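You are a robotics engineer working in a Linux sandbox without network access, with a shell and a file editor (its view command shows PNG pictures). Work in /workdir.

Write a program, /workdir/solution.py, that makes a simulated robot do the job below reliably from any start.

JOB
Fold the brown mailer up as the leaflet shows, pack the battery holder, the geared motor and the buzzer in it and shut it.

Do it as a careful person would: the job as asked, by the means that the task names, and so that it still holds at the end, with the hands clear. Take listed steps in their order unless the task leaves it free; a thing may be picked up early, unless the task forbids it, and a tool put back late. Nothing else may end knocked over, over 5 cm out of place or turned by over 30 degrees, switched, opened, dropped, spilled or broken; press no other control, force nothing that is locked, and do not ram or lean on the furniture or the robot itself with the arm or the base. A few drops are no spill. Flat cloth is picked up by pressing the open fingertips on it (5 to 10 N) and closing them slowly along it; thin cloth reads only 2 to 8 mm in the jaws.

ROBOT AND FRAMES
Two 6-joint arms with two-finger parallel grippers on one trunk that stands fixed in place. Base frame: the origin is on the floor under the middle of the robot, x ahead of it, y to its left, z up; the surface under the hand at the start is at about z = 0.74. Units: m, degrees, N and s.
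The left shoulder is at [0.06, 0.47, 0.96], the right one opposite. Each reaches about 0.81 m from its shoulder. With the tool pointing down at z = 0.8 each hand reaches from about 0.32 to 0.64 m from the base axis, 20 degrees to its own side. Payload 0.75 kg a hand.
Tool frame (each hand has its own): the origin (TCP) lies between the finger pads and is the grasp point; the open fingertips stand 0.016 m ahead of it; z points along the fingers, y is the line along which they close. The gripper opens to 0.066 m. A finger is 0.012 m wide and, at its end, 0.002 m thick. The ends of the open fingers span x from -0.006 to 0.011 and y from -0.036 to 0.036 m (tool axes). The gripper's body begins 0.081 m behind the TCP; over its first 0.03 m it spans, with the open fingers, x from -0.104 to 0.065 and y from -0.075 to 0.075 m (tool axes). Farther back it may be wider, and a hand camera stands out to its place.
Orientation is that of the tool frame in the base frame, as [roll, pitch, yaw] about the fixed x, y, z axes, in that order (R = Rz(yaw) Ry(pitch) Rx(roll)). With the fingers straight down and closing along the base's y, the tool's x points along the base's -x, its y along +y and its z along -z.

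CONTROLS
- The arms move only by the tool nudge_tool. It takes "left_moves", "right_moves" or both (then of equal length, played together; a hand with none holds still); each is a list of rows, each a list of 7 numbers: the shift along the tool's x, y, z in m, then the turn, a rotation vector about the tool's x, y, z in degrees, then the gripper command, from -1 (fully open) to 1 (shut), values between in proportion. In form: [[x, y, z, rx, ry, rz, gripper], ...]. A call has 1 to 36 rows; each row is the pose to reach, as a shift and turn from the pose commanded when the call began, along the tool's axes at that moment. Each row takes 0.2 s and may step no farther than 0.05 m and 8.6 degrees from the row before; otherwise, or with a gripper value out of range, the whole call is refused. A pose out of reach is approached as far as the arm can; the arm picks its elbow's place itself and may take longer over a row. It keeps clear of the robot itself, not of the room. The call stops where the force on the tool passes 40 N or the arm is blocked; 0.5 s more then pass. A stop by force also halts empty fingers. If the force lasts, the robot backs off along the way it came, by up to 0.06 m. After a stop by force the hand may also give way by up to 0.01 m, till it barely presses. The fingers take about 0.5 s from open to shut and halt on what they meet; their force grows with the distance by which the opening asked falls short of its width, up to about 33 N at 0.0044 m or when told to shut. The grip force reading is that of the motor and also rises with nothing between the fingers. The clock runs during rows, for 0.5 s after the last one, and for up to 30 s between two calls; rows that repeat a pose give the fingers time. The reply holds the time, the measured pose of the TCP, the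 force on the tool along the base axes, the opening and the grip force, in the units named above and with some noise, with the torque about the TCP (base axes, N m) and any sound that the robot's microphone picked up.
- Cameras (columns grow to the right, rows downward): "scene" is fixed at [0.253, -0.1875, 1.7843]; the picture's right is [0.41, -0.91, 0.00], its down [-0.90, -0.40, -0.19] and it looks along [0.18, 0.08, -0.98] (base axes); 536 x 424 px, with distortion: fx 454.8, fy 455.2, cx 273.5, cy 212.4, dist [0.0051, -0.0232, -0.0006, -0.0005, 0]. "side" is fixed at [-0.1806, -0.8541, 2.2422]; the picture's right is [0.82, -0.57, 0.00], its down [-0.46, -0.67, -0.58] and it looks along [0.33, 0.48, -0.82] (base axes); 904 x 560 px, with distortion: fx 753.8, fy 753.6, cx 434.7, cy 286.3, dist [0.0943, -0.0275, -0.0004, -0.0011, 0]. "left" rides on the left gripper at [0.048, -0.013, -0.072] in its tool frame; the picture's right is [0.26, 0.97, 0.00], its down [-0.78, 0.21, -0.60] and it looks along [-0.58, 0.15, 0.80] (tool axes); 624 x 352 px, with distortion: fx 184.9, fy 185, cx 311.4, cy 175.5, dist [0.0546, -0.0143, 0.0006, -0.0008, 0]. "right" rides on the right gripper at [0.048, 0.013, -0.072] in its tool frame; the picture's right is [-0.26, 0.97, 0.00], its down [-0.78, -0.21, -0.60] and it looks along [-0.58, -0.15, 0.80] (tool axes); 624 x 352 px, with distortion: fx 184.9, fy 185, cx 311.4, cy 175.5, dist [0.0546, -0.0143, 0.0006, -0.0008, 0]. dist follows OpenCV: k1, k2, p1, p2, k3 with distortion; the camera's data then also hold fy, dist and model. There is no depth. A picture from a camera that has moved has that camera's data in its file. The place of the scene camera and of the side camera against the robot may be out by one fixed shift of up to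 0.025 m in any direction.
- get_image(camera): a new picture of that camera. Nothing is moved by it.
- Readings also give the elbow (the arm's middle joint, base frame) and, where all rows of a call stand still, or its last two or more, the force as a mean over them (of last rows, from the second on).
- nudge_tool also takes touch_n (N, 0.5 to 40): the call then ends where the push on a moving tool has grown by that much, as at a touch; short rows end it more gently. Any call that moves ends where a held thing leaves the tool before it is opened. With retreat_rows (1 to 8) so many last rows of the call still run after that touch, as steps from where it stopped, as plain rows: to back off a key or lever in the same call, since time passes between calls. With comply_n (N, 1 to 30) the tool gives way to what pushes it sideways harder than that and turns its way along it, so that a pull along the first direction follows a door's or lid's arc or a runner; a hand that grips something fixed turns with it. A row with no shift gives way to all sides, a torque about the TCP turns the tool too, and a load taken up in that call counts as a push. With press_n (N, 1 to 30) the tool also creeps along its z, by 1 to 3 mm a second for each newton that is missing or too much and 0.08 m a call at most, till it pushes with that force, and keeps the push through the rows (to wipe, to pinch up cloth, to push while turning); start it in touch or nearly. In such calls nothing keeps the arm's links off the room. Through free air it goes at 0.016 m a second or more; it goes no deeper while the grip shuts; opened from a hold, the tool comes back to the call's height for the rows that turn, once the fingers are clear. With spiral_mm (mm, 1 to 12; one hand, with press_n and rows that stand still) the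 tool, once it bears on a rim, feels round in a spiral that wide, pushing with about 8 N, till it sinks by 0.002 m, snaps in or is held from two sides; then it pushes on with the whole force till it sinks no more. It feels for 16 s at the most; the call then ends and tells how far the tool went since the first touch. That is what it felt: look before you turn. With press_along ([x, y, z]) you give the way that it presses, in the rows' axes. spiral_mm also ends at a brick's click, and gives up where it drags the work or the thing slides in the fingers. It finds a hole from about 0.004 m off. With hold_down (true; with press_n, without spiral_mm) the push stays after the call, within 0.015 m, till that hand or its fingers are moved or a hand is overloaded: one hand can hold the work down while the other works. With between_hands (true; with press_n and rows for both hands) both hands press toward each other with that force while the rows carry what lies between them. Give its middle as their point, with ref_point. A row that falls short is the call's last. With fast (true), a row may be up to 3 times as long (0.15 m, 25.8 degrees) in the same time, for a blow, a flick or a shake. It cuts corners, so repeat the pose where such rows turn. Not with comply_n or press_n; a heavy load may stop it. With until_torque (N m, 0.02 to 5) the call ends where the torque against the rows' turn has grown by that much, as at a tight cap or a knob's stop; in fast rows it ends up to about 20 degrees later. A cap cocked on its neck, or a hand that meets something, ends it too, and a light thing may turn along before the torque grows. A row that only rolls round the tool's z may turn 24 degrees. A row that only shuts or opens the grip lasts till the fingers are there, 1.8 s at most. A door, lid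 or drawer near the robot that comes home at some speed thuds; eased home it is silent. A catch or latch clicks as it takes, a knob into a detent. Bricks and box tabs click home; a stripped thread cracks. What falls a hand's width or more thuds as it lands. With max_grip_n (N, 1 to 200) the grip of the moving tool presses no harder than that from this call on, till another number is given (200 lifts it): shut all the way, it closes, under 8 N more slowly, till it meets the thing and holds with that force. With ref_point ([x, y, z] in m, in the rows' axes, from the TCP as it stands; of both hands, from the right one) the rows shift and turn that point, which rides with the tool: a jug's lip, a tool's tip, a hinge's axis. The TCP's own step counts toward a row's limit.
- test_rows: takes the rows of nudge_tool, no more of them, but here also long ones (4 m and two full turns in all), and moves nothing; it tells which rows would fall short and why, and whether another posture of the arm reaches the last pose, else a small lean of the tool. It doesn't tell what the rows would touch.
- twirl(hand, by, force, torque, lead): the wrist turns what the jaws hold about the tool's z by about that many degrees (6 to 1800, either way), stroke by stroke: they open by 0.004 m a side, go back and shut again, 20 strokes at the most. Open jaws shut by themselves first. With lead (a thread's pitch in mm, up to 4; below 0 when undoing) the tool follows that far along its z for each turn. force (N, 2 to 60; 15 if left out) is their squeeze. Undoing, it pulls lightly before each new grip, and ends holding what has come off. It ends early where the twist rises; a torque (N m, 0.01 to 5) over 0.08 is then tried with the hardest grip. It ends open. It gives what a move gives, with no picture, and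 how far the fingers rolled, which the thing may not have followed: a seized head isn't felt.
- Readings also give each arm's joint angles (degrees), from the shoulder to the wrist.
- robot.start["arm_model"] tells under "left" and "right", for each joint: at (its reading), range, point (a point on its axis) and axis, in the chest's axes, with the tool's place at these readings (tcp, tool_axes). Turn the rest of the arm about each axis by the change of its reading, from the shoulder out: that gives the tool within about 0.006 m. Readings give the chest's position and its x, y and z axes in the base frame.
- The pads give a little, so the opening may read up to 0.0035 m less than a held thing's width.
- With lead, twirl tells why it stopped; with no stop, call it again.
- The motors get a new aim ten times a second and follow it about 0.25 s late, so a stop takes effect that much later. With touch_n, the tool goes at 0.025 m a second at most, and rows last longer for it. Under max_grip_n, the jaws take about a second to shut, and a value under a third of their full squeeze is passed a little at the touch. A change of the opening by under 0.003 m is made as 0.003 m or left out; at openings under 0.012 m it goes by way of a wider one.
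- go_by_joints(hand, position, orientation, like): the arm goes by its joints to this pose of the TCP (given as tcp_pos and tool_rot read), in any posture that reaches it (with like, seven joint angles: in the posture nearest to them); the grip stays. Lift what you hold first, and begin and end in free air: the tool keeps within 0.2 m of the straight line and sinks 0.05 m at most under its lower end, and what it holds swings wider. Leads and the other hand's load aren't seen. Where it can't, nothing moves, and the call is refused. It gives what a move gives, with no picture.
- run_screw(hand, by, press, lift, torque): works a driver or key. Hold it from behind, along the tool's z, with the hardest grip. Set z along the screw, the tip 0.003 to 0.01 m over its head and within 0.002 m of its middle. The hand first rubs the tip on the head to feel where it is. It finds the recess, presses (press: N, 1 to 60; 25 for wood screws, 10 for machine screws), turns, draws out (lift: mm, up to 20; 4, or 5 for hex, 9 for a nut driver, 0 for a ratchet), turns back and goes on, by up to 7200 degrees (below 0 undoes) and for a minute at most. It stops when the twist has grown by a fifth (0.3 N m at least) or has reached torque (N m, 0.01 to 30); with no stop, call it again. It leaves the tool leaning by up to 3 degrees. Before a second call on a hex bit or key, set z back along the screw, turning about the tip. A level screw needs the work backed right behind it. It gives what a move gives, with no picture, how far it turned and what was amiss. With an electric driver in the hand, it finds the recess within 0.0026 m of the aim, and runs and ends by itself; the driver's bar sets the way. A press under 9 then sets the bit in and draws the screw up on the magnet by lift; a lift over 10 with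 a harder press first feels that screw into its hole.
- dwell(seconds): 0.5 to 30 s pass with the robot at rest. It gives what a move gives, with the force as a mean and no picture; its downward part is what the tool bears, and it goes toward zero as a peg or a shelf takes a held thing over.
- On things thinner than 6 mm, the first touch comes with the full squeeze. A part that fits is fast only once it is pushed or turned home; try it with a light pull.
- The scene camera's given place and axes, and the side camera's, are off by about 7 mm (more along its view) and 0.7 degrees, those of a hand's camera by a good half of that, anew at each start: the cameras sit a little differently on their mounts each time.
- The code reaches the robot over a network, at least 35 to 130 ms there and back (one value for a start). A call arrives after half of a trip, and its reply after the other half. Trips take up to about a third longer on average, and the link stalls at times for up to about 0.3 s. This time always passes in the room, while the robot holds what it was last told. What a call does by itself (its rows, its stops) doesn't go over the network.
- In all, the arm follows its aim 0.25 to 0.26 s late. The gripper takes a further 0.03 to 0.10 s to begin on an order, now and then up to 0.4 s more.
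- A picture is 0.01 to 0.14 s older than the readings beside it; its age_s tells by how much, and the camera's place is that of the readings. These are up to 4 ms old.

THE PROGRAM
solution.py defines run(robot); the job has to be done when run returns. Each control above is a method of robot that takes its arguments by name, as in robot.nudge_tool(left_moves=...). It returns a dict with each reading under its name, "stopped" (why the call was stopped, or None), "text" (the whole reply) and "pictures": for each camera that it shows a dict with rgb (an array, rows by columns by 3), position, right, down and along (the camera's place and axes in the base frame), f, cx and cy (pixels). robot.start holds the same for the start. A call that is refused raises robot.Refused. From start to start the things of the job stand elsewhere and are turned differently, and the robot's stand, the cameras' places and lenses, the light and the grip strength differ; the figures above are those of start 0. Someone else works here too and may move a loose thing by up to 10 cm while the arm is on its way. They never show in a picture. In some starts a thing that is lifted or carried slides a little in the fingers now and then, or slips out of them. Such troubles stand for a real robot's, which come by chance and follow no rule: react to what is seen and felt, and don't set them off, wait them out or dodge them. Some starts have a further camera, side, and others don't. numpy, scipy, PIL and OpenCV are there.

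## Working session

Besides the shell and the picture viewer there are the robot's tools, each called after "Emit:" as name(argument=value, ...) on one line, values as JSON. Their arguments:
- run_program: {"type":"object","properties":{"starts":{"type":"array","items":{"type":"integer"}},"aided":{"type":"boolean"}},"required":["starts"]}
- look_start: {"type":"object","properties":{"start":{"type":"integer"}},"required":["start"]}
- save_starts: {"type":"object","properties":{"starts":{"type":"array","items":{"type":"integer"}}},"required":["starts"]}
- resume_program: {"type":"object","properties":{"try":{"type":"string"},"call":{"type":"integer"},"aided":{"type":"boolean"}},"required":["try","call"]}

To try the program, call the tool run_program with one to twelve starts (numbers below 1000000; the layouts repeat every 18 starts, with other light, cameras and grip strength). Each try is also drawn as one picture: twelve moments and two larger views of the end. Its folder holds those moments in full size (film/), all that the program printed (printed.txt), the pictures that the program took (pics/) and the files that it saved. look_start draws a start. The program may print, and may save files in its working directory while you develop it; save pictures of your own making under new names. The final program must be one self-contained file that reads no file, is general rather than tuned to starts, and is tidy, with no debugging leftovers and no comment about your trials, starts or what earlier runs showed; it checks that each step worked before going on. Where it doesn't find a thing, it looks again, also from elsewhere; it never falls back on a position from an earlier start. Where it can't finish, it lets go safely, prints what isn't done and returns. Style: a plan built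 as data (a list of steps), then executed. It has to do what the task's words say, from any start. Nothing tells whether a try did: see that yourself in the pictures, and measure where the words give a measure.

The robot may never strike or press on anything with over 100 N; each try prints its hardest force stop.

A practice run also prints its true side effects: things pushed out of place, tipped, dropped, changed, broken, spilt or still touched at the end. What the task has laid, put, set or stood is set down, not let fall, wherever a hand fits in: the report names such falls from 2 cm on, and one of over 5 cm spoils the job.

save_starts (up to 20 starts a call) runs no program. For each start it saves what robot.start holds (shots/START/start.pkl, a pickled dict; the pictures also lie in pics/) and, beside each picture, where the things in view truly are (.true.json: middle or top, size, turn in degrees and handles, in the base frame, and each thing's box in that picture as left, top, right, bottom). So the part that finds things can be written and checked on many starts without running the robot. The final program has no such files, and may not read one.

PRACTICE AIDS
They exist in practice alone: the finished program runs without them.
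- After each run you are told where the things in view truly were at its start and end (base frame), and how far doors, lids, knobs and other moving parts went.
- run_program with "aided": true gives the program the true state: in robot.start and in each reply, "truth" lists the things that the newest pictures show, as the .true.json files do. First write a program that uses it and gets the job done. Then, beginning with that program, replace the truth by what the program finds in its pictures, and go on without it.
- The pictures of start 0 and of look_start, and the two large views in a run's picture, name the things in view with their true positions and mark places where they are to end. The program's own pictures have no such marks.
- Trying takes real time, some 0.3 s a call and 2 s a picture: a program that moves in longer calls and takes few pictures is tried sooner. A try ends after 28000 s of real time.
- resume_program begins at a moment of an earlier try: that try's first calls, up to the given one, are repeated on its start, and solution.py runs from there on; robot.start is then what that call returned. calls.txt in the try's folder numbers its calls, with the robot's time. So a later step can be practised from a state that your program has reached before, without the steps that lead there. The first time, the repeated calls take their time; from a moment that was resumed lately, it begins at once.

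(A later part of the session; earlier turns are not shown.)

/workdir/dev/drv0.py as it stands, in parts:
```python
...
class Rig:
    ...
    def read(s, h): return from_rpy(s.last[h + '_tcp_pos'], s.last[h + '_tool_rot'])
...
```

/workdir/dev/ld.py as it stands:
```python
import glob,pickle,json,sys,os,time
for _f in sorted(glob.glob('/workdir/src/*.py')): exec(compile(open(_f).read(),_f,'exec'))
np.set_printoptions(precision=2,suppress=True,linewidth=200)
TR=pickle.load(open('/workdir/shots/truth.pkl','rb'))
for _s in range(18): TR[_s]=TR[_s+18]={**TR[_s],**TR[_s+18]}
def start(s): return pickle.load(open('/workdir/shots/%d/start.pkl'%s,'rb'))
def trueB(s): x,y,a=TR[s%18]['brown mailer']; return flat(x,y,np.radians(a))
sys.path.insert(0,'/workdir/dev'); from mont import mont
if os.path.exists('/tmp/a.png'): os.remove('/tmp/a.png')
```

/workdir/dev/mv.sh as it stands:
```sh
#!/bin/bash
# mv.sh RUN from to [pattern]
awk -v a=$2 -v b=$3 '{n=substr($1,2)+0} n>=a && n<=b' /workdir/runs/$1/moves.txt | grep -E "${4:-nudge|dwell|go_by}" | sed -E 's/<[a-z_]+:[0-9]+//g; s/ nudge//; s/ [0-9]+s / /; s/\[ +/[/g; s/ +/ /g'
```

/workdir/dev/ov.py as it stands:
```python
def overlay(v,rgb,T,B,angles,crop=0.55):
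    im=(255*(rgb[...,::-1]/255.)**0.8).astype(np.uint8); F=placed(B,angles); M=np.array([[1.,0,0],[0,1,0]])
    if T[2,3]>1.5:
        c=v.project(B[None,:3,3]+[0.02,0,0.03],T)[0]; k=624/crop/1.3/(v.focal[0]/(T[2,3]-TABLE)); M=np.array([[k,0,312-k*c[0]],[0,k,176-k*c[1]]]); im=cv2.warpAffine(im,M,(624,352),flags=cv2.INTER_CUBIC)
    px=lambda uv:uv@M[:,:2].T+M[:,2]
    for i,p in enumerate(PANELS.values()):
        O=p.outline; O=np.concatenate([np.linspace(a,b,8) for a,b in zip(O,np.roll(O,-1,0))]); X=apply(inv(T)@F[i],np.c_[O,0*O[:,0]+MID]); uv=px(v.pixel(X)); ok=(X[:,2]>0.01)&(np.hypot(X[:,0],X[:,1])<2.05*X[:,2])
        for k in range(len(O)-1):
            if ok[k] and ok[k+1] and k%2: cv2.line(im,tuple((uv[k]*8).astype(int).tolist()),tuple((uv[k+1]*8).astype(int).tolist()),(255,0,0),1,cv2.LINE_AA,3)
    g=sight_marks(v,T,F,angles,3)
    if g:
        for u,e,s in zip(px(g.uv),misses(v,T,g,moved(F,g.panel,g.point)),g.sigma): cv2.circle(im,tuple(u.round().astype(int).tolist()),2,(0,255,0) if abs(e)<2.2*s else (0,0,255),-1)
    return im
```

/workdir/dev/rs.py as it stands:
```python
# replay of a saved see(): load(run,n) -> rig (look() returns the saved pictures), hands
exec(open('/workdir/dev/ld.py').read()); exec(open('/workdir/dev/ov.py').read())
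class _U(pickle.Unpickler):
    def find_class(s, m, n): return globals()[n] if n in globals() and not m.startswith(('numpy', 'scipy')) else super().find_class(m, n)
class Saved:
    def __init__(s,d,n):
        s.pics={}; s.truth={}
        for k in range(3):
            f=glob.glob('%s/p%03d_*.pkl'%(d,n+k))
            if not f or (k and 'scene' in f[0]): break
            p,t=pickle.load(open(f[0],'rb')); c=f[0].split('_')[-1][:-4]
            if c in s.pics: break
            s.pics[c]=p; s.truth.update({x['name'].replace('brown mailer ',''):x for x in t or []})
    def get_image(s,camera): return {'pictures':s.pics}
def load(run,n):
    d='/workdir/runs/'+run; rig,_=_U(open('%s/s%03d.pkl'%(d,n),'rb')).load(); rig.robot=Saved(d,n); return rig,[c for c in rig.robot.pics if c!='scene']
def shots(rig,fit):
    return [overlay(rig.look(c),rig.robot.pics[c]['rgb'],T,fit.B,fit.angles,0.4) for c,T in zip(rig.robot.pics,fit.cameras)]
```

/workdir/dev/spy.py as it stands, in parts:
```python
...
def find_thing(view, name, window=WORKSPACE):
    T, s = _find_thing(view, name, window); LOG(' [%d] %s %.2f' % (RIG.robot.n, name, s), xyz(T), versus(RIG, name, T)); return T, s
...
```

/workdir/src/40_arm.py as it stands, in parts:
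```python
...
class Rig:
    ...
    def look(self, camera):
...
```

```bash
cd /workdir; dev/mv.sh 068_start68 616 622; grep -m6 buzzer runs/065_start4/log.txt; dev/mv.sh 065_start4 44 52; python3 - <<'EOF'
import pickle,cv2,numpy as np,glob
ims=[]
for r,n in (('068_start68',617),('065_start4',46),('068_start57',388),('068_start64',394)):
    f=glob.glob('/workdir/runs/%s/p%03d_*.pkl'%(r,n))
    if not f: print('no',r,n); continue
    p,t=pickle.load(open(f[0],'rb')); ims.append(cv2.resize(np.array(p['rgb'])[60:240,230:410,::-1],None,fx=1.7,fy=1.7,interpolation=cv2.INTER_CUBIC))
    print([ (x['name'],x.get('size')) for x in t if not x['name'].startswith('brown')])
cv2.imwrite('/tmp/a.png',np.hstack(ims))
EOF
```

```text
[616] hover_over:1219 | r [181.6 0.7 81.3] off[-0.4 -0.4 1.3] F[4 -5 4] w65.8
[618] drag:1172 | r [177.5 0.9 28.7] off[0. -0.7 1.7] F[-1 0 3] w0.0
[619] drag:1173 | r [182.2 -4. 11.1] off[4.6 -5.6 -6.9] F[1 0 3] w0.0
[620] drag:1174 | r [333.7 -2.6 11.4] off[10.2 -3. -6.6] F[-2 5 -6] w0.0
[621] drag:1176 | r [324.1 1. 76.8] off[0.6 0.6 -1.2] F[0 1 -6] w0.0
[622] hover_over:1219 | r [329. 4.7 80.3] off[-0. 0.2 0.3] F[0 -3 -3] w65.5
 [44] buzzer 0.88 (0.483 -0.157 -125.0) err(-0.8 -0.6 1.8)
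 [46] buzzer 0.82 (0.484 -0.156 -130.0) err(-1.5 -0.5 -3.2)
 [52] buzzer 0.79 (0.621 -0.184 -120.0) err(-2.0 -1.4 -2.2)
 [54] buzzer 0.80 (0.621 -0.185 -125.0) err(-1.3 -0.5 -7.2)
 [57] buzzer 0.86 (0.623 -0.185 -120.0) err(-2.3 0.9 -2.2)
 [59] buzzer 0.79 (0.622 -0.184 -115.0) err(-2.3 -0.2 2.8)
[45] hover_over:1190 | r [241.9 -132.4 80.6] off[-3.4 0. 0.6] F[-2 -10 2] w66.0
[47] drag:1143 | r [242.6 -132.4 28. ] off[-2.6 -0.7 1. ] F[0 1 3] w0.0
[48] drag:1144 | r [243.8 -137.3 11. ] off[-1.4 -5.6 -7. ] F[-1 -2 1] w0.0
[49] drag:1145 | r [400.9 -42.3 9.4] off[13.3 -7.3 -8.6] F[-5 -12 3] w0.0
[50] drag:1147 | r [385.5 -35.7 76.9] off[-2.1 -0.7 -1.1] F[0 1 -6] w0.0
[51] hover_over:1190 | r [390.8 -41. 79.4] off[0.7 -0.2 -0.6] F[1 4 -4] w66.0
[('battery holder', [0.068, 0.034, 0.018]), ('geared motor', [0.065, 0.034, 0.019]), ('buzzer', [0.048, 0.033, 0.017])]
[('battery holder', [0.068, 0.034, 0.018]), ('geared motor', [0.065, 0.034, 0.019]), ('buzzer', [0.048, 0.033, 0.017])]
[('battery holder', [0.068, 0.034, 0.018]), ('geared motor', [0.065, 0.034, 0.019]), ('buzzer', [0.048, 0.033, 0.017])]
[('battery holder', [0.068, 0.034, 0.018]), ('geared motor', [0.065, 0.034, 0.019]), ('buzzer', [0.048, 0.033, 0.017])]
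```

View /tmp/a.png

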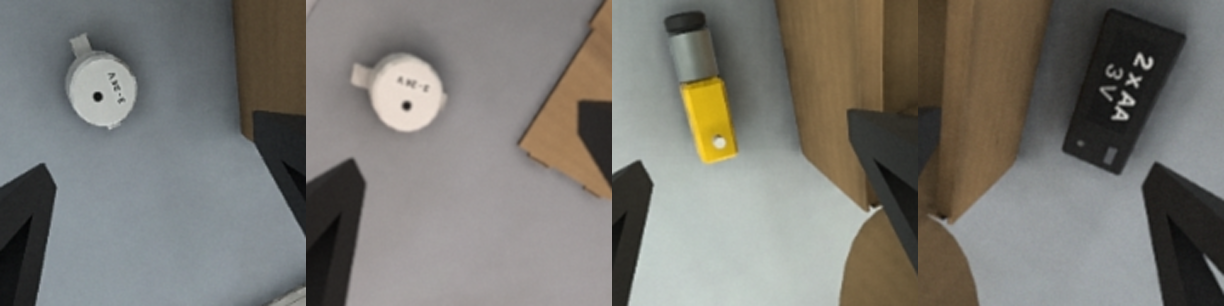

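```bash
cd /workdir; cat > /tmp/c.py <<'EOF'
exec(open('/workdir/dev/rs.py').read())
for run,ns,name,(x,y) in (('068_start69',(335,337,341,345),'battery holder',(0.173,0.385)),('068_start68',range(378,394),'battery holder',(0.37,0.15)),('068_start64',range(550,570),'buzzer',(0.359,-0.154))):
  rig,_=_U(open('/workdir/runs/%s/ck13.pkl'%run,'rb')).load()
  for n in ns:
    if not glob.glob('/workdir/runs/%s/p%03d*'%(run,n)): continue
    rig.robot=Saved('/workdir/runs/'+run,n); c=list(rig.robot.pics)[0]; v=rig.look(c); p=np.array([x,y]); o=[]
    for w in (0.07,0.16): T,s=find_thing(v,name,(p-w,p+w)); o.append('%.2f (%.3f %.3f)'%(s,*T[:2,3]))
    print(run[-2:],n,c,o)
EOF
python3 /tmp/c.py; cat runs/068_*/log.txt | grep -E "^ \[[0-9]+\] (bat|gea|buz)" | python3 -c "
import sys,re,collections
L=[re.match(r' \[(\d+)\] ([a-z ]+) (-?[.\d]+) \(.*err\(([-.\d]+) ([-.\d]+) ([-.\d]+)\)(.*)',l) for l in sys.stdin]
D=collections.defaultdict(list)
for a,b in zip(L,L[1:]):
  if a and b and int(b[1])==int(a[1])+2 and float(a[3])>0.74 and not b[7]: D[b[2]].append((float(b[3]),round((float(b[4])**2+float(b[5])**2)**.5)))
for k,v in D.items(): print(k,len(v),sorted(v)[:5],max(e for _,e in v))"
```

```text
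69 335 scene ['0.62 (0.164 0.388)', '0.60 (0.137 0.480)']
69 337 left ['0.00 (0.033 0.245)', '0.00 (-0.057 0.155)']
69 341 left ['0.00 (0.033 0.245)', '0.69 (0.149 0.201)']
69 345 left ['0.62 (0.163 0.381)', '0.62 (0.161 0.383)']
68 380 scene ['0.72 (0.366 0.158)', '0.74 (0.290 -0.013)']
68 382 left ['0.72 (0.371 0.159)', '0.72 (0.372 0.160)']
68 384 right ['0.00 (0.230 0.010)', '0.00 (0.140 -0.080)']
68 386 left ['0.69 (0.369 0.158)', '0.69 (0.369 0.158)']
68 388 right ['0.00 (0.230 0.010)', '0.74 (0.158 -0.036)']
68 390 left ['0.80 (0.365 0.156)', '0.81 (0.364 0.157)']
68 392 right ['0.00 (0.230 0.010)', '0.64 (0.163 0.015)']
64 550 scene ['0.00 (0.219 -0.294)', '0.14 (0.519 -0.350)']
64 551 scene ['0.00 (0.219 -0.294)', '0.19 (0.555 -0.326)']
64 554 scene ['0.00 (0.219 -0.294)', '0.10 (0.453 -0.318)']
64 556 left ['0.00 (0.219 -0.294)', '0.00 (0.129 -0.384)']
64 558 right ['-0.00 (0.295 -0.206)', '-0.00 (0.297 -0.208)']
64 560 left ['0.00 (0.219 -0.294)', '0.00 (0.129 -0.384)']
64 562 right ['-0.00 (0.219 -0.294)', '0.03 (0.531 -0.311)']
64 564 left ['-0.00 (0.219 -0.294)', '0.03 (0.451 -0.300)']
64 566 right ['0.13 (0.360 -0.146)', '0.13 (0.360 -0.147)']
battery holder 36 [(0.74, 1), (0.74, 2), (0.81, 4), (0.91, 3), (0.92, 2)] 6
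geared motor 31 [(0.85, 1), (0.88, 1), (0.88, 3), (0.88, 3), (0.89, 2)] 7
buzzer 24 [(0.82, 4), (0.83, 3), (0.83, 4), (0.84, 3), (0.85, 4)] 6
```

```bash
cd /workdir && wc -l src/*.py && cat dev/build.py
```

```text
  110 src/00_head.py
   82 src/10_card.py
  179 src/20_view.py
  184 src/30_fit.py
  353 src/40_arm.py
  187 src/50_survey.py
  189 src/60_table.py
  329 src/70_fold.py
  170 src/80_pack.py
   83 src/90_run.py
 1866 total
# build.py [spy [last=N] [resume=RUNPREFIX:STEP]]
import sys,glob,pickle,re
s=''.join(open(f).read() for f in sorted(glob.glob('/workdir/src/*.py')))
if sys.argv[1:]:
    o=dict(a.split('=') for a in sys.argv[2:]); res,first=None,0
    if 'resume' in o:
        r,first=o['resume'].split(':'); d=sorted(glob.glob('/workdir/runs/%s*'%r))[-1]; res='%s/ck%02d.pkl'%(d,int(first))
        print(d.split('/')[-1],re.findall(r'STEP %d .*'%int(first),open(d+'/log.txt').read()))
    s+=open('/workdir/dev/spy.py').read()+'RESUME, FIRST, LAST = %r, %d, %d\n'%(res,int(first),int(o.get('last',99)))
if sys.argv[1:]: s+='DROP = %d\n'%int(o.get('drop',0))
open('/workdir/solution.py','w').write(s); compile(s,'s','exec')
```

```bash
cd /workdir && cat src/60_table.py src/80_pack.py
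```

```text
# ---------------------------------------------------------------- making room on the table

def squared(B):
    """The box frame turned by quarters, so that its X points to the robot's right."""
    return B @ pose(rz(-np.pi / 2 * np.round((heading(B) - SQUARE) / (np.pi / 2))))


def side_of(y):
    return 'left' if y > 0 else 'right'


def lid_side(rig):
    return side_of(rig.B[1, 1])


def margin(rig, points):
    """How far points lie within the free part of the table."""
    return (points[..., :2] @ rig.table[:, :2].T - rig.table[:, 2]).min(-1)


def radius(hand, points):
    return np.linalg.norm(points[..., :2] - SHOULDER[hand][:2], axis=-1)


def strain(hand, W, wrists):
    """By how much the worst of a wrist's places, given with X toward its own side, is out of its range."""
    points = apply(W, [(OWN[hand] * X, Y, 0) for X, Y in wrists])
    return max(0, radius(hand, points).max() - REACH, CLEAR_OF_TRUNK - points[:, 0].min())


def station(rig, x, y, wrists, feet, one_wrist=((0.3, 0),)):
    """The squared frame nearest to x and y at which the wrists reach their places and the feet are on the table."""
    def cost(place):
        W = flat(*place)
        faults = (sum(strain(hand, W, wrists) for hand in HANDS) + min(strain(hand, W, one_wrist) for hand in HANDS)
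                  + 0.5 * max(0, -margin(rig, apply(W, [(s * X, Y, 0) for X, Y in feet for s in (1, -1)])).min()))
        return 20 * faults + np.linalg.norm((place - ideal) * [1, 1, 0.2])

    ideal = np.array([x, y, SQUARE])
    shifts = product(np.arange(-0.04, 0.075, 0.005), np.arange(-0.1, 0.105, 0.01), np.radians(np.arange(-18, 19, 3)))
    return flat(*min((ideal + shift for shift in shifts), key=cost))


BEHIND_LID = ((0.33, 0.25),)


def choose_stations(rig):
    """Where to fold the front wall, with the lid pointing to the nearer side, and where to do the rest."""
    s = OWN[lid_side(rig)]
    sideways = station(rig, 0.35, 0.05 * s, [(0.06, 0.014), (0.45, -0.04)], [(0.05, -0.05), (0.055, SIDE_END)])
    rig.sideways = sideways @ pose(rz(-s * np.pi / 2))
    rig.bench = station(rig, 0.37, 0, [(0.43, -0.02), (0.32, -0.07), (0.075, -0.11), (0, -0.035)],
                        [(0.05, -0.045), (0.16, -0.02)], BEHIND_LID)


def lid_hand(rig):
    """The hand that gets behind the lid more easily."""
    return min(('right', 'left'), key=lambda hand: strain(hand, rig.bench, BEHIND_LID))


def pressing(hand, point, height, force=0.0, toward=(0, 0)):
    """Shut fingertips over a point, set to press and drag; the tool leans as the trunk and the reach demand."""
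    wrist = point + [np.interp(point[0], [0.2, 0.36], [0.09, 0]), -0.07 * OWN[hand]]
    wrist -= unit(wrist - SHOULDER[hand][:2]) * max(0, radius(hand, wrist) - REACH + 0.02)
    ahead, left = (point - wrist) / 0.215
    own = np.array([[0, -OWN[hand]], [1, 0]])
    along = [*own @ [ahead, left], -np.sqrt(max(1 - ahead ** 2 - left ** 2, 0.3))]
    return stop(hand, flat(*point, SQUARE), height * EZ, along, push=force * np.r_[0.5 * own @ unit(toward), -1])


def drag(rig, tracks, height, force):
    """Presses each hand's fingertips on what lies at the start of its track, and draws that along."""
    def ends(i, *stages):
        return {hand: [pressing(hand, track[i], height + up, press) for up, press in stages]
                for hand, track in tracks.items()}

    rig.fly(ends(0, (0.04, 0), (0.009, 0)))
    rig.both(ends(0, (0.001, 0), (0, force)), 0.004)
    rig.both({hand: [pressing(hand, b, height, force, b - a) for a, b in zip(track, track[1:])]
              for hand, track in tracks.items()}, 0.008)
    rig.both(ends(-1, (0, force), (0.001, 0), (0.06, 0)), 0.015)
    for hand in tracks:
        rig.arms[hand].in_free_air()


def distance_to_track(points, a, b):
    share = np.clip(((points - a) * (b - a)).sum(-1) / (((b - a) ** 2).sum(-1) + 1e-9), 0, 1)
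    return np.linalg.norm(a + share[..., None] * (b - a) - points, axis=-1)


def room(rig, points):
    """How far points lie outside all that the blank and the fingers will sweep over."""
    shares = np.linspace(0, 1, 9)
    swept = [apply(between(rig.B, rig.sideways, share), CORNERS) for share in shares]
    swept += [apply(between(rig.sideways, rig.bench, share), CORNERS[CORNERS[:, 1] < 0.13]) for share in shares]
    swept += [apply(rig.sideways, [(0, 0.35, 0)]), apply(rig.bench, [(-0.3, -0.02, 0), (0.3, -0.02, 0)])]
    hull = cv2.convexHull(np.concatenate(swept)[:, :2].astype(np.float32))
    return np.array([-cv2.pointPolygonTest(hull, tuple(map(float, point)), True) for point in points])


def handiness(B, points):
    """How far points lie within the patch from which an upright hand can pick things up beside the box at B."""
    return np.min([0.55 - np.minimum(*(radius(hand, points) for hand in HANDS)), points[:, 0] - 0.31,
                   np.abs((points - B[:2, 3]) @ B[:2, 0]) - 0.29], 0)


def free_spots(rig, name):
    """The places, nearest first, to which a thing can be slid in a straight line."""
    here = rig.things[name][:2, 3]
    spots = Grid((0.3, -0.52), (0.7, 0.53), 0.01).points.reshape(-1, 2)
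    ok = (margin(rig, spots) > 0.045) & (radius(side_of(here[1]), spots) < 0.68) & (spots[:, 1] * here[1] > 0)
    for other in set(rig.things) - {name}:
        there = rig.things[other][:2, 3]
        ok &= np.linalg.norm(spots - there, axis=1) > 0.1
        ok &= distance_to_track(there, here, spots) > min(0.07, np.linalg.norm(there - here) - 0.001)
    return spots[ok][np.argsort(np.linalg.norm(spots[ok] - here, axis=1))]


def hover_over(rig, name, above):
    """Brings a hand over a thing and looks at it from there, following if it has been moved. Returns the hand."""
    hand = side_of(rig.things[name][1, 3])
    for _ in range(3):
        believed = rig.things[name][:2, 3]
        rig.fly({hand: above(hand, rig.things[name])._replace(width=OPEN)})
        place, likeness = find_thing(rig.look(hand), name, (believed - 0.16, believed + 0.16))
        if likeness < LIKE_ENOUGH:
            break
        rig.things[name] = place
        if np.linalg.norm(place[:2, 3] - believed) < 0.02:
            return hand
    del rig.things[name]
    raise Trouble(f'the {name} is no longer where it was')


def slide(rig, name, choose):
    """Slides a thing over the table to the one of its free spots that choose picks."""
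    def above(hand, place):
        return pressing(hand, place[:2, 3], 0.08)

    hand = hover_over(rig, name, above)
    place = rig.things[name]
    top = apply(place, [THINGS[name].top, 0, 0])[:2]
    drag(rig, {hand: np.linspace(top, choose(free_spots(rig, name)), 9)}, 0.018, 12)
    rig.things[name] = flat(*rig.arms[hand].tool()[:2, 3], heading(place))
    hover_over(rig, name, above)


def in_the_way(rig):
    return [name for name in THINGS if name not in rig.things or room(rig, [rig.things[name][:2, 3]])[0] < 0.04]


def make_room(rig):
    def choose(spots):
        clear = np.minimum(room(rig, spots), 0.065)
        if not (clear > 0.045).any():
            raise Trouble('there is no room beside the mailer')
        return spots[np.argmax(clear + 0.005 * (handiness(rig.bench, spots) > 0.02))]

    find_things(rig)
    for name in sorted(in_the_way(rig), key=lambda name: -abs(rig.things[name][1, 3])):
        slide(rig, name, choose)


def turn_blank(rig):
    """Drags the flat blank round with both hands, a part of the way at a time."""
    def stage():
        share = min(1, np.radians(35) / (abs(heading(inv(rig.B) @ rig.sideways)) + 1e-9))
        return [between(rig.B, rig.sideways, k) for k in np.linspace(0, share, 7)]

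    def tracks(places):
        forward = np.clip(0.28 - rig.B[0, 3], 0, 0.08)
        spots = {hand: np.clip([forward, -0.13 * OWN[hand], 0] @ places[3][:3, :3], [-0.13, -0.1, 0], [0.13, 0.11, 0])
                 for hand in HANDS}
        return {hand: [apply(B, spot)[:2] for B in places] for hand, spot in spots.items()}

    for _ in range(6):
        rig.fly({hand: pressing(hand, track[0], 0.06) for hand, track in tracks(stage()).items()})
        confirm(rig)
        drag(rig, tracks(stage()), 2 * MID, 15)
        rig.B = stage()[-1]
        see(rig)
        if lies_sideways(rig):
            return watch(rig)


def lies_sideways(rig):
    return close(rig.B, rig.sideways, 0.012, 4)


# ---------------------------------------------------------------- packing

SLOT_PITCH, SLOT_Y, OVER_WALLS = 0.042, -0.006, 0.1
FLOOR = Grid((-0.08, -0.05), (0.081, 0.055), 0.002)


def gripping(place, height, width=0.0):
    """The fingertips across a thing at this place, the tool leaning a little so that its camera clears the lid."""
    T = place @ pose(ry(np.radians(172)) @ rz(np.pi), height * EZ) @ pose(p=-TIP)
    return Stop(T, width, np.zeros(6))


def contents(rig):
    """The points of the box's floor at which the scene camera shows something other than card."""
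    view = rig.look('scene')
    uv = view.project(apply(rig.B, np.dstack([FLOOR.points, np.full(FLOOR.shape, 0.015)])))
    return FLOOR.points[sample(view.brown * ramp(view.yellow, 0.2, 0.14), uv) < 0.5]


def holds_more(rig):
    return rig.contents is not None and (len(contents(rig)) - len(rig.contents)) * FLOOR.cell ** 2 > 0.022 ** 2


def free_slot(rig, hand):
    """The X at which a thing has most room; the hand's own end of the box is filled first."""
    def clearance(X):
        return np.linalg.norm((rig.contents - [X, SLOT_Y]) * [1, 0.3], axis=1).min(initial=0.025)

    return max(OWN[hand] * np.linspace(SLOT_PITCH, -SLOT_PITCH, 43), key=clearance)


def pack(rig, name):
    """Picks a thing up across its width and sets it down on the box's floor, lengthwise from front to back."""
    def either_way(hand, place):
        ways = [place @ pose(rz(yaw), [thing.spot, 0, 0]) for yaw in (0, np.pi)]
        easiest = rz(-OWN[hand] * np.radians(120)) @ (place[:3, 3] - SHOULDER[hand])
        return max(ways, key=lambda T: T[:3, 0] @ easiest)

    def above(height, hand, place):
        if handiness(rig.B, place[None, :2, 3])[0] < -0.01:
            raise Trouble(f'the {name} lies awkwardly')
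        return gripping(either_way(hand, place), height)

    def choose(spots):
        handy = np.minimum(handiness(rig.B, spots), 0.025)
        if not (handy > -0.01).any():
            raise Trouble(f'there is no place from which to pick up the {name}')
        return spots[handy.argmax()]

    def over(X):
        return rig.B @ pose(rz(np.pi / 2), [X, SLOT_Y, 0])

    thing, rig.contents = THINGS[name], contents(rig)
    if name not in rig.things:
        find_things(rig, [name])
    if handiness(rig.B, rig.things[name][None, :2, 3])[0] < 0:
        slide(rig, name, choose)
    for height in (0.075, 0.035):
        hand = hover_over(rig, name, partial(above, height))
    place, carry = either_way(hand, rig.things.pop(name)), partial(rig.carry, hand, thickness=thing.width)
    rig.go(hand, gripping(place, 0.03, OPEN), 0.02)
    rig.settle(hand)
    rig.go(hand, gripping(place, 0.005, thing.width + 0.024), 0.006)
    carry([gripping(place, 0.005)] * 4, 0.01, max_grip_n=25)
    carry([gripping(place, 0.028), gripping(over(0.27 * OWN[hand]), 0.033)], 0.015)
    confirm(rig, OTHER[hand])
    goal = over(free_slot(rig, hand))
    carry([gripping(over(0.15 * OWN[hand]), OVER_WALLS), gripping(goal, OVER_WALLS)], 0.015)
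    rig.settle(hand, 0.0015)
    carry(gripping(goal, 0.03), 0.012)
    carry(gripping(goal, 0.0085), 0.005)
    width = min(rig.arms[hand].width + 0.007, OPEN)
    rig.leave(hand, [gripping(goal, 0.0085, width)] * 3)
    rig.leave(hand, gripping(goal, OVER_WALLS, width), 0.012)
    rig.fly({hand: [gripping(over(0.27 * OWN[hand]), OVER_WALLS, OPEN), post(rig, hand, EX), post(rig, hand)]})


# ---------------------------------------------------------------- the lid

def fold_wing(rig, hand):
    def at(angle, force=0, gap=0.0, out=0.0):
        give = force * np.interp(angle, [0, 20, 50, 90, 150], [0, 3, 2.5, 0, -2])
        angles = {'back': 90, 'lid': lean + give, 'right wing': angle}
        return stop(hand, rig.B, outside('right wing', angles, 0.133, 0.183, finger_gap(angle) + gap) + out * EX,
                    way(182 - 0.08 * angle, 25), push=force * frames(angles)['right wing'][:3, 2])

    def along_front(B):
        return [post(rig, holder, EX), on_front(holder, B, 0.16, 70, 0.04, 0.12, 78),
                on_front(holder, B, 0, 84, 0.04, 0.105, 80)]

    holder = OTHER[hand]
    hold = partial(on_front, holder, X=0.012, dip=80)
    rig.fly({holder: along_front(rig.B), hand: post(rig, hand)})
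    take_front(rig, holder, hold, 200)
    rig.go(holder, [hold(rig.B, lift=0.004), hold(rig.bench, lift=0.004), hold(rig.bench), hold(rig.bench, force=18)],
           0.008)
    rig.B = rig.bench
    confirm(rig, hand)
    lean = lid_lean(rig)
    sweep_flap(rig, hand, f'{hand} wing', at, 4)
    leave_front(rig, holder, hold, rig.bench)
    rig.fly({holder: along_front(rig.bench)[::-1]})
    watch(rig)


def lid_lean(rig):
    return rig.angles['back'] + rig.angles['lid'] - 90


def on_cover(name, lid, tuck, X, Y):
    return outside(name, {'back': 90, 'lid': lid, 'tuck': tuck}, X, Y)


def fold_tuck(rig):
    """Presses the tuck's edge down with the back of a finger, along the upright lid."""
    def at(lid, tuck, force=0.0, up=0.0, out=0.0):
        down = np.array([0, sind(16), -cosd(16)])
        along, across = sind(19) * down - cosd(19) * EX, cosd(19) * down + sind(19) * EX
        tip = on_cover('tuck', lean + lid, tuck, 0.068, TUCK_END) + [out, 0, up] + 0.036 * along - 0.018 * across
        return stop(hand, rig.B, tip, along, np.cross(down, EX), push=force * down)

    hand, lean, first = lid_hand(rig), lid_lean(rig), rig.angles['tuck']
    rig.fly({hand: at(0, first, up=0.02, out=0.13)})
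    confirm(rig, *HANDS)
    lean, first = lid_lean(rig), rig.angles['tuck']
    rig.fly({hand: at(0, first, up=0.015)})
    rig.expect({'tuck': 62})
    rig.go(hand, [at(0, first), at(2, first + 3, 8)], 0.005)
    rig.go(hand, [at(np.interp(tuck, [15, 35], [2, 9]), tuck, np.interp(tuck, [25, 70], [11, 5.5]))
                  for tuck in np.linspace(first, 112, 13)[1:]], 0.006)
    rig.wait(1)
    rig.leave(hand, [at(5, 80, 2), at(0, 50), at(0, 50, up=0.03), at(0, 50, up=0.03, out=0.16)])
    watch(rig)


def shut_lid(rig):
    """Pinches the tuck toward the lid, steers it in behind the front wall, and presses the lid home."""
    def ridge(lid, tuck, force=0, gap=0.0, back=0.0, X=0.04):
        P, Q = on_cover('lid', lid, tuck, X, TUCK_Y - 0.031), on_cover('tuck', lid, tuck, X, TUCK_Y + 0.031)
        into, skew = np.cross(unit(P - Q), EX), np.interp(lid + tuck / 2, [30, 66, 113], [58, 45, 15])
        return stop(hand, rig.B, (P + Q) / 2 - back * into, cosd(skew) * into - sind(skew) * EX, EX,
                    min(np.linalg.norm(P - Q) + gap, OPEN), push=-force * EZ)

    def on_top(lid, force=0, up=0.0):
        tip = on_cover('lid', lid, 0, 0.04, TUCK_Y - 0.031) + up * EZ
        return stop(hand, rig.B, tip, inward(75) + 0.2 * EY, EX, 0.06, EY, -force * EZ)

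    hand, lean, first = lid_hand(rig), lid_lean(rig), rig.angles['tuck']
    if on_cover('tuck', lean, first, 0, TUCK_END)[2] > WALL_HEIGHT - 0.004:
        rig.fly({hand: [ridge(lean, first, gap=1, back=0.05, X=X) for X in (0.2, 0.14)]})
        confirm(rig, OTHER[hand])
        rig.fly({hand: ridge(lean, first, gap=1, back=0.035)})
        rig.go(hand, [ridge(lean, first, gap=1), ridge(lean + 3, first + 5, 2)], 0.008)
        rig.expect({'lid': 90, 'tuck': 88})
        pinched = min(lean + 8, 50)
        rig.go(hand, [ridge(pinched, tuck, 5) for tuck in (80, 92, 104, 116)], 0.005)
        rig.go(hand, [ridge(lid, 116, 4) for lid in np.linspace(pinched, 70, 10)[1:]], 0.006)
        rig.leave(hand, [ridge(72, 100, 3), on_top(76, 4)], 0.006)
    else:
        rig.fly({hand: [post(rig, hand, EX), on_top(lean, up=0.06)]})
        confirm(rig, OTHER[hand])
        rig.expect({'lid': 90, 'tuck': 88})
        rig.go(hand, on_top(lean))
    rig.go(hand, [on_top(83, 5), on_top(90, 6), on_top(91, 18)], 0.005)
    rig.wait(30)
    rig.leave(hand, [on_top(90), on_top(90, up=0.1)], 0.01)
    rig.wait(5)
    watch(rig)
```

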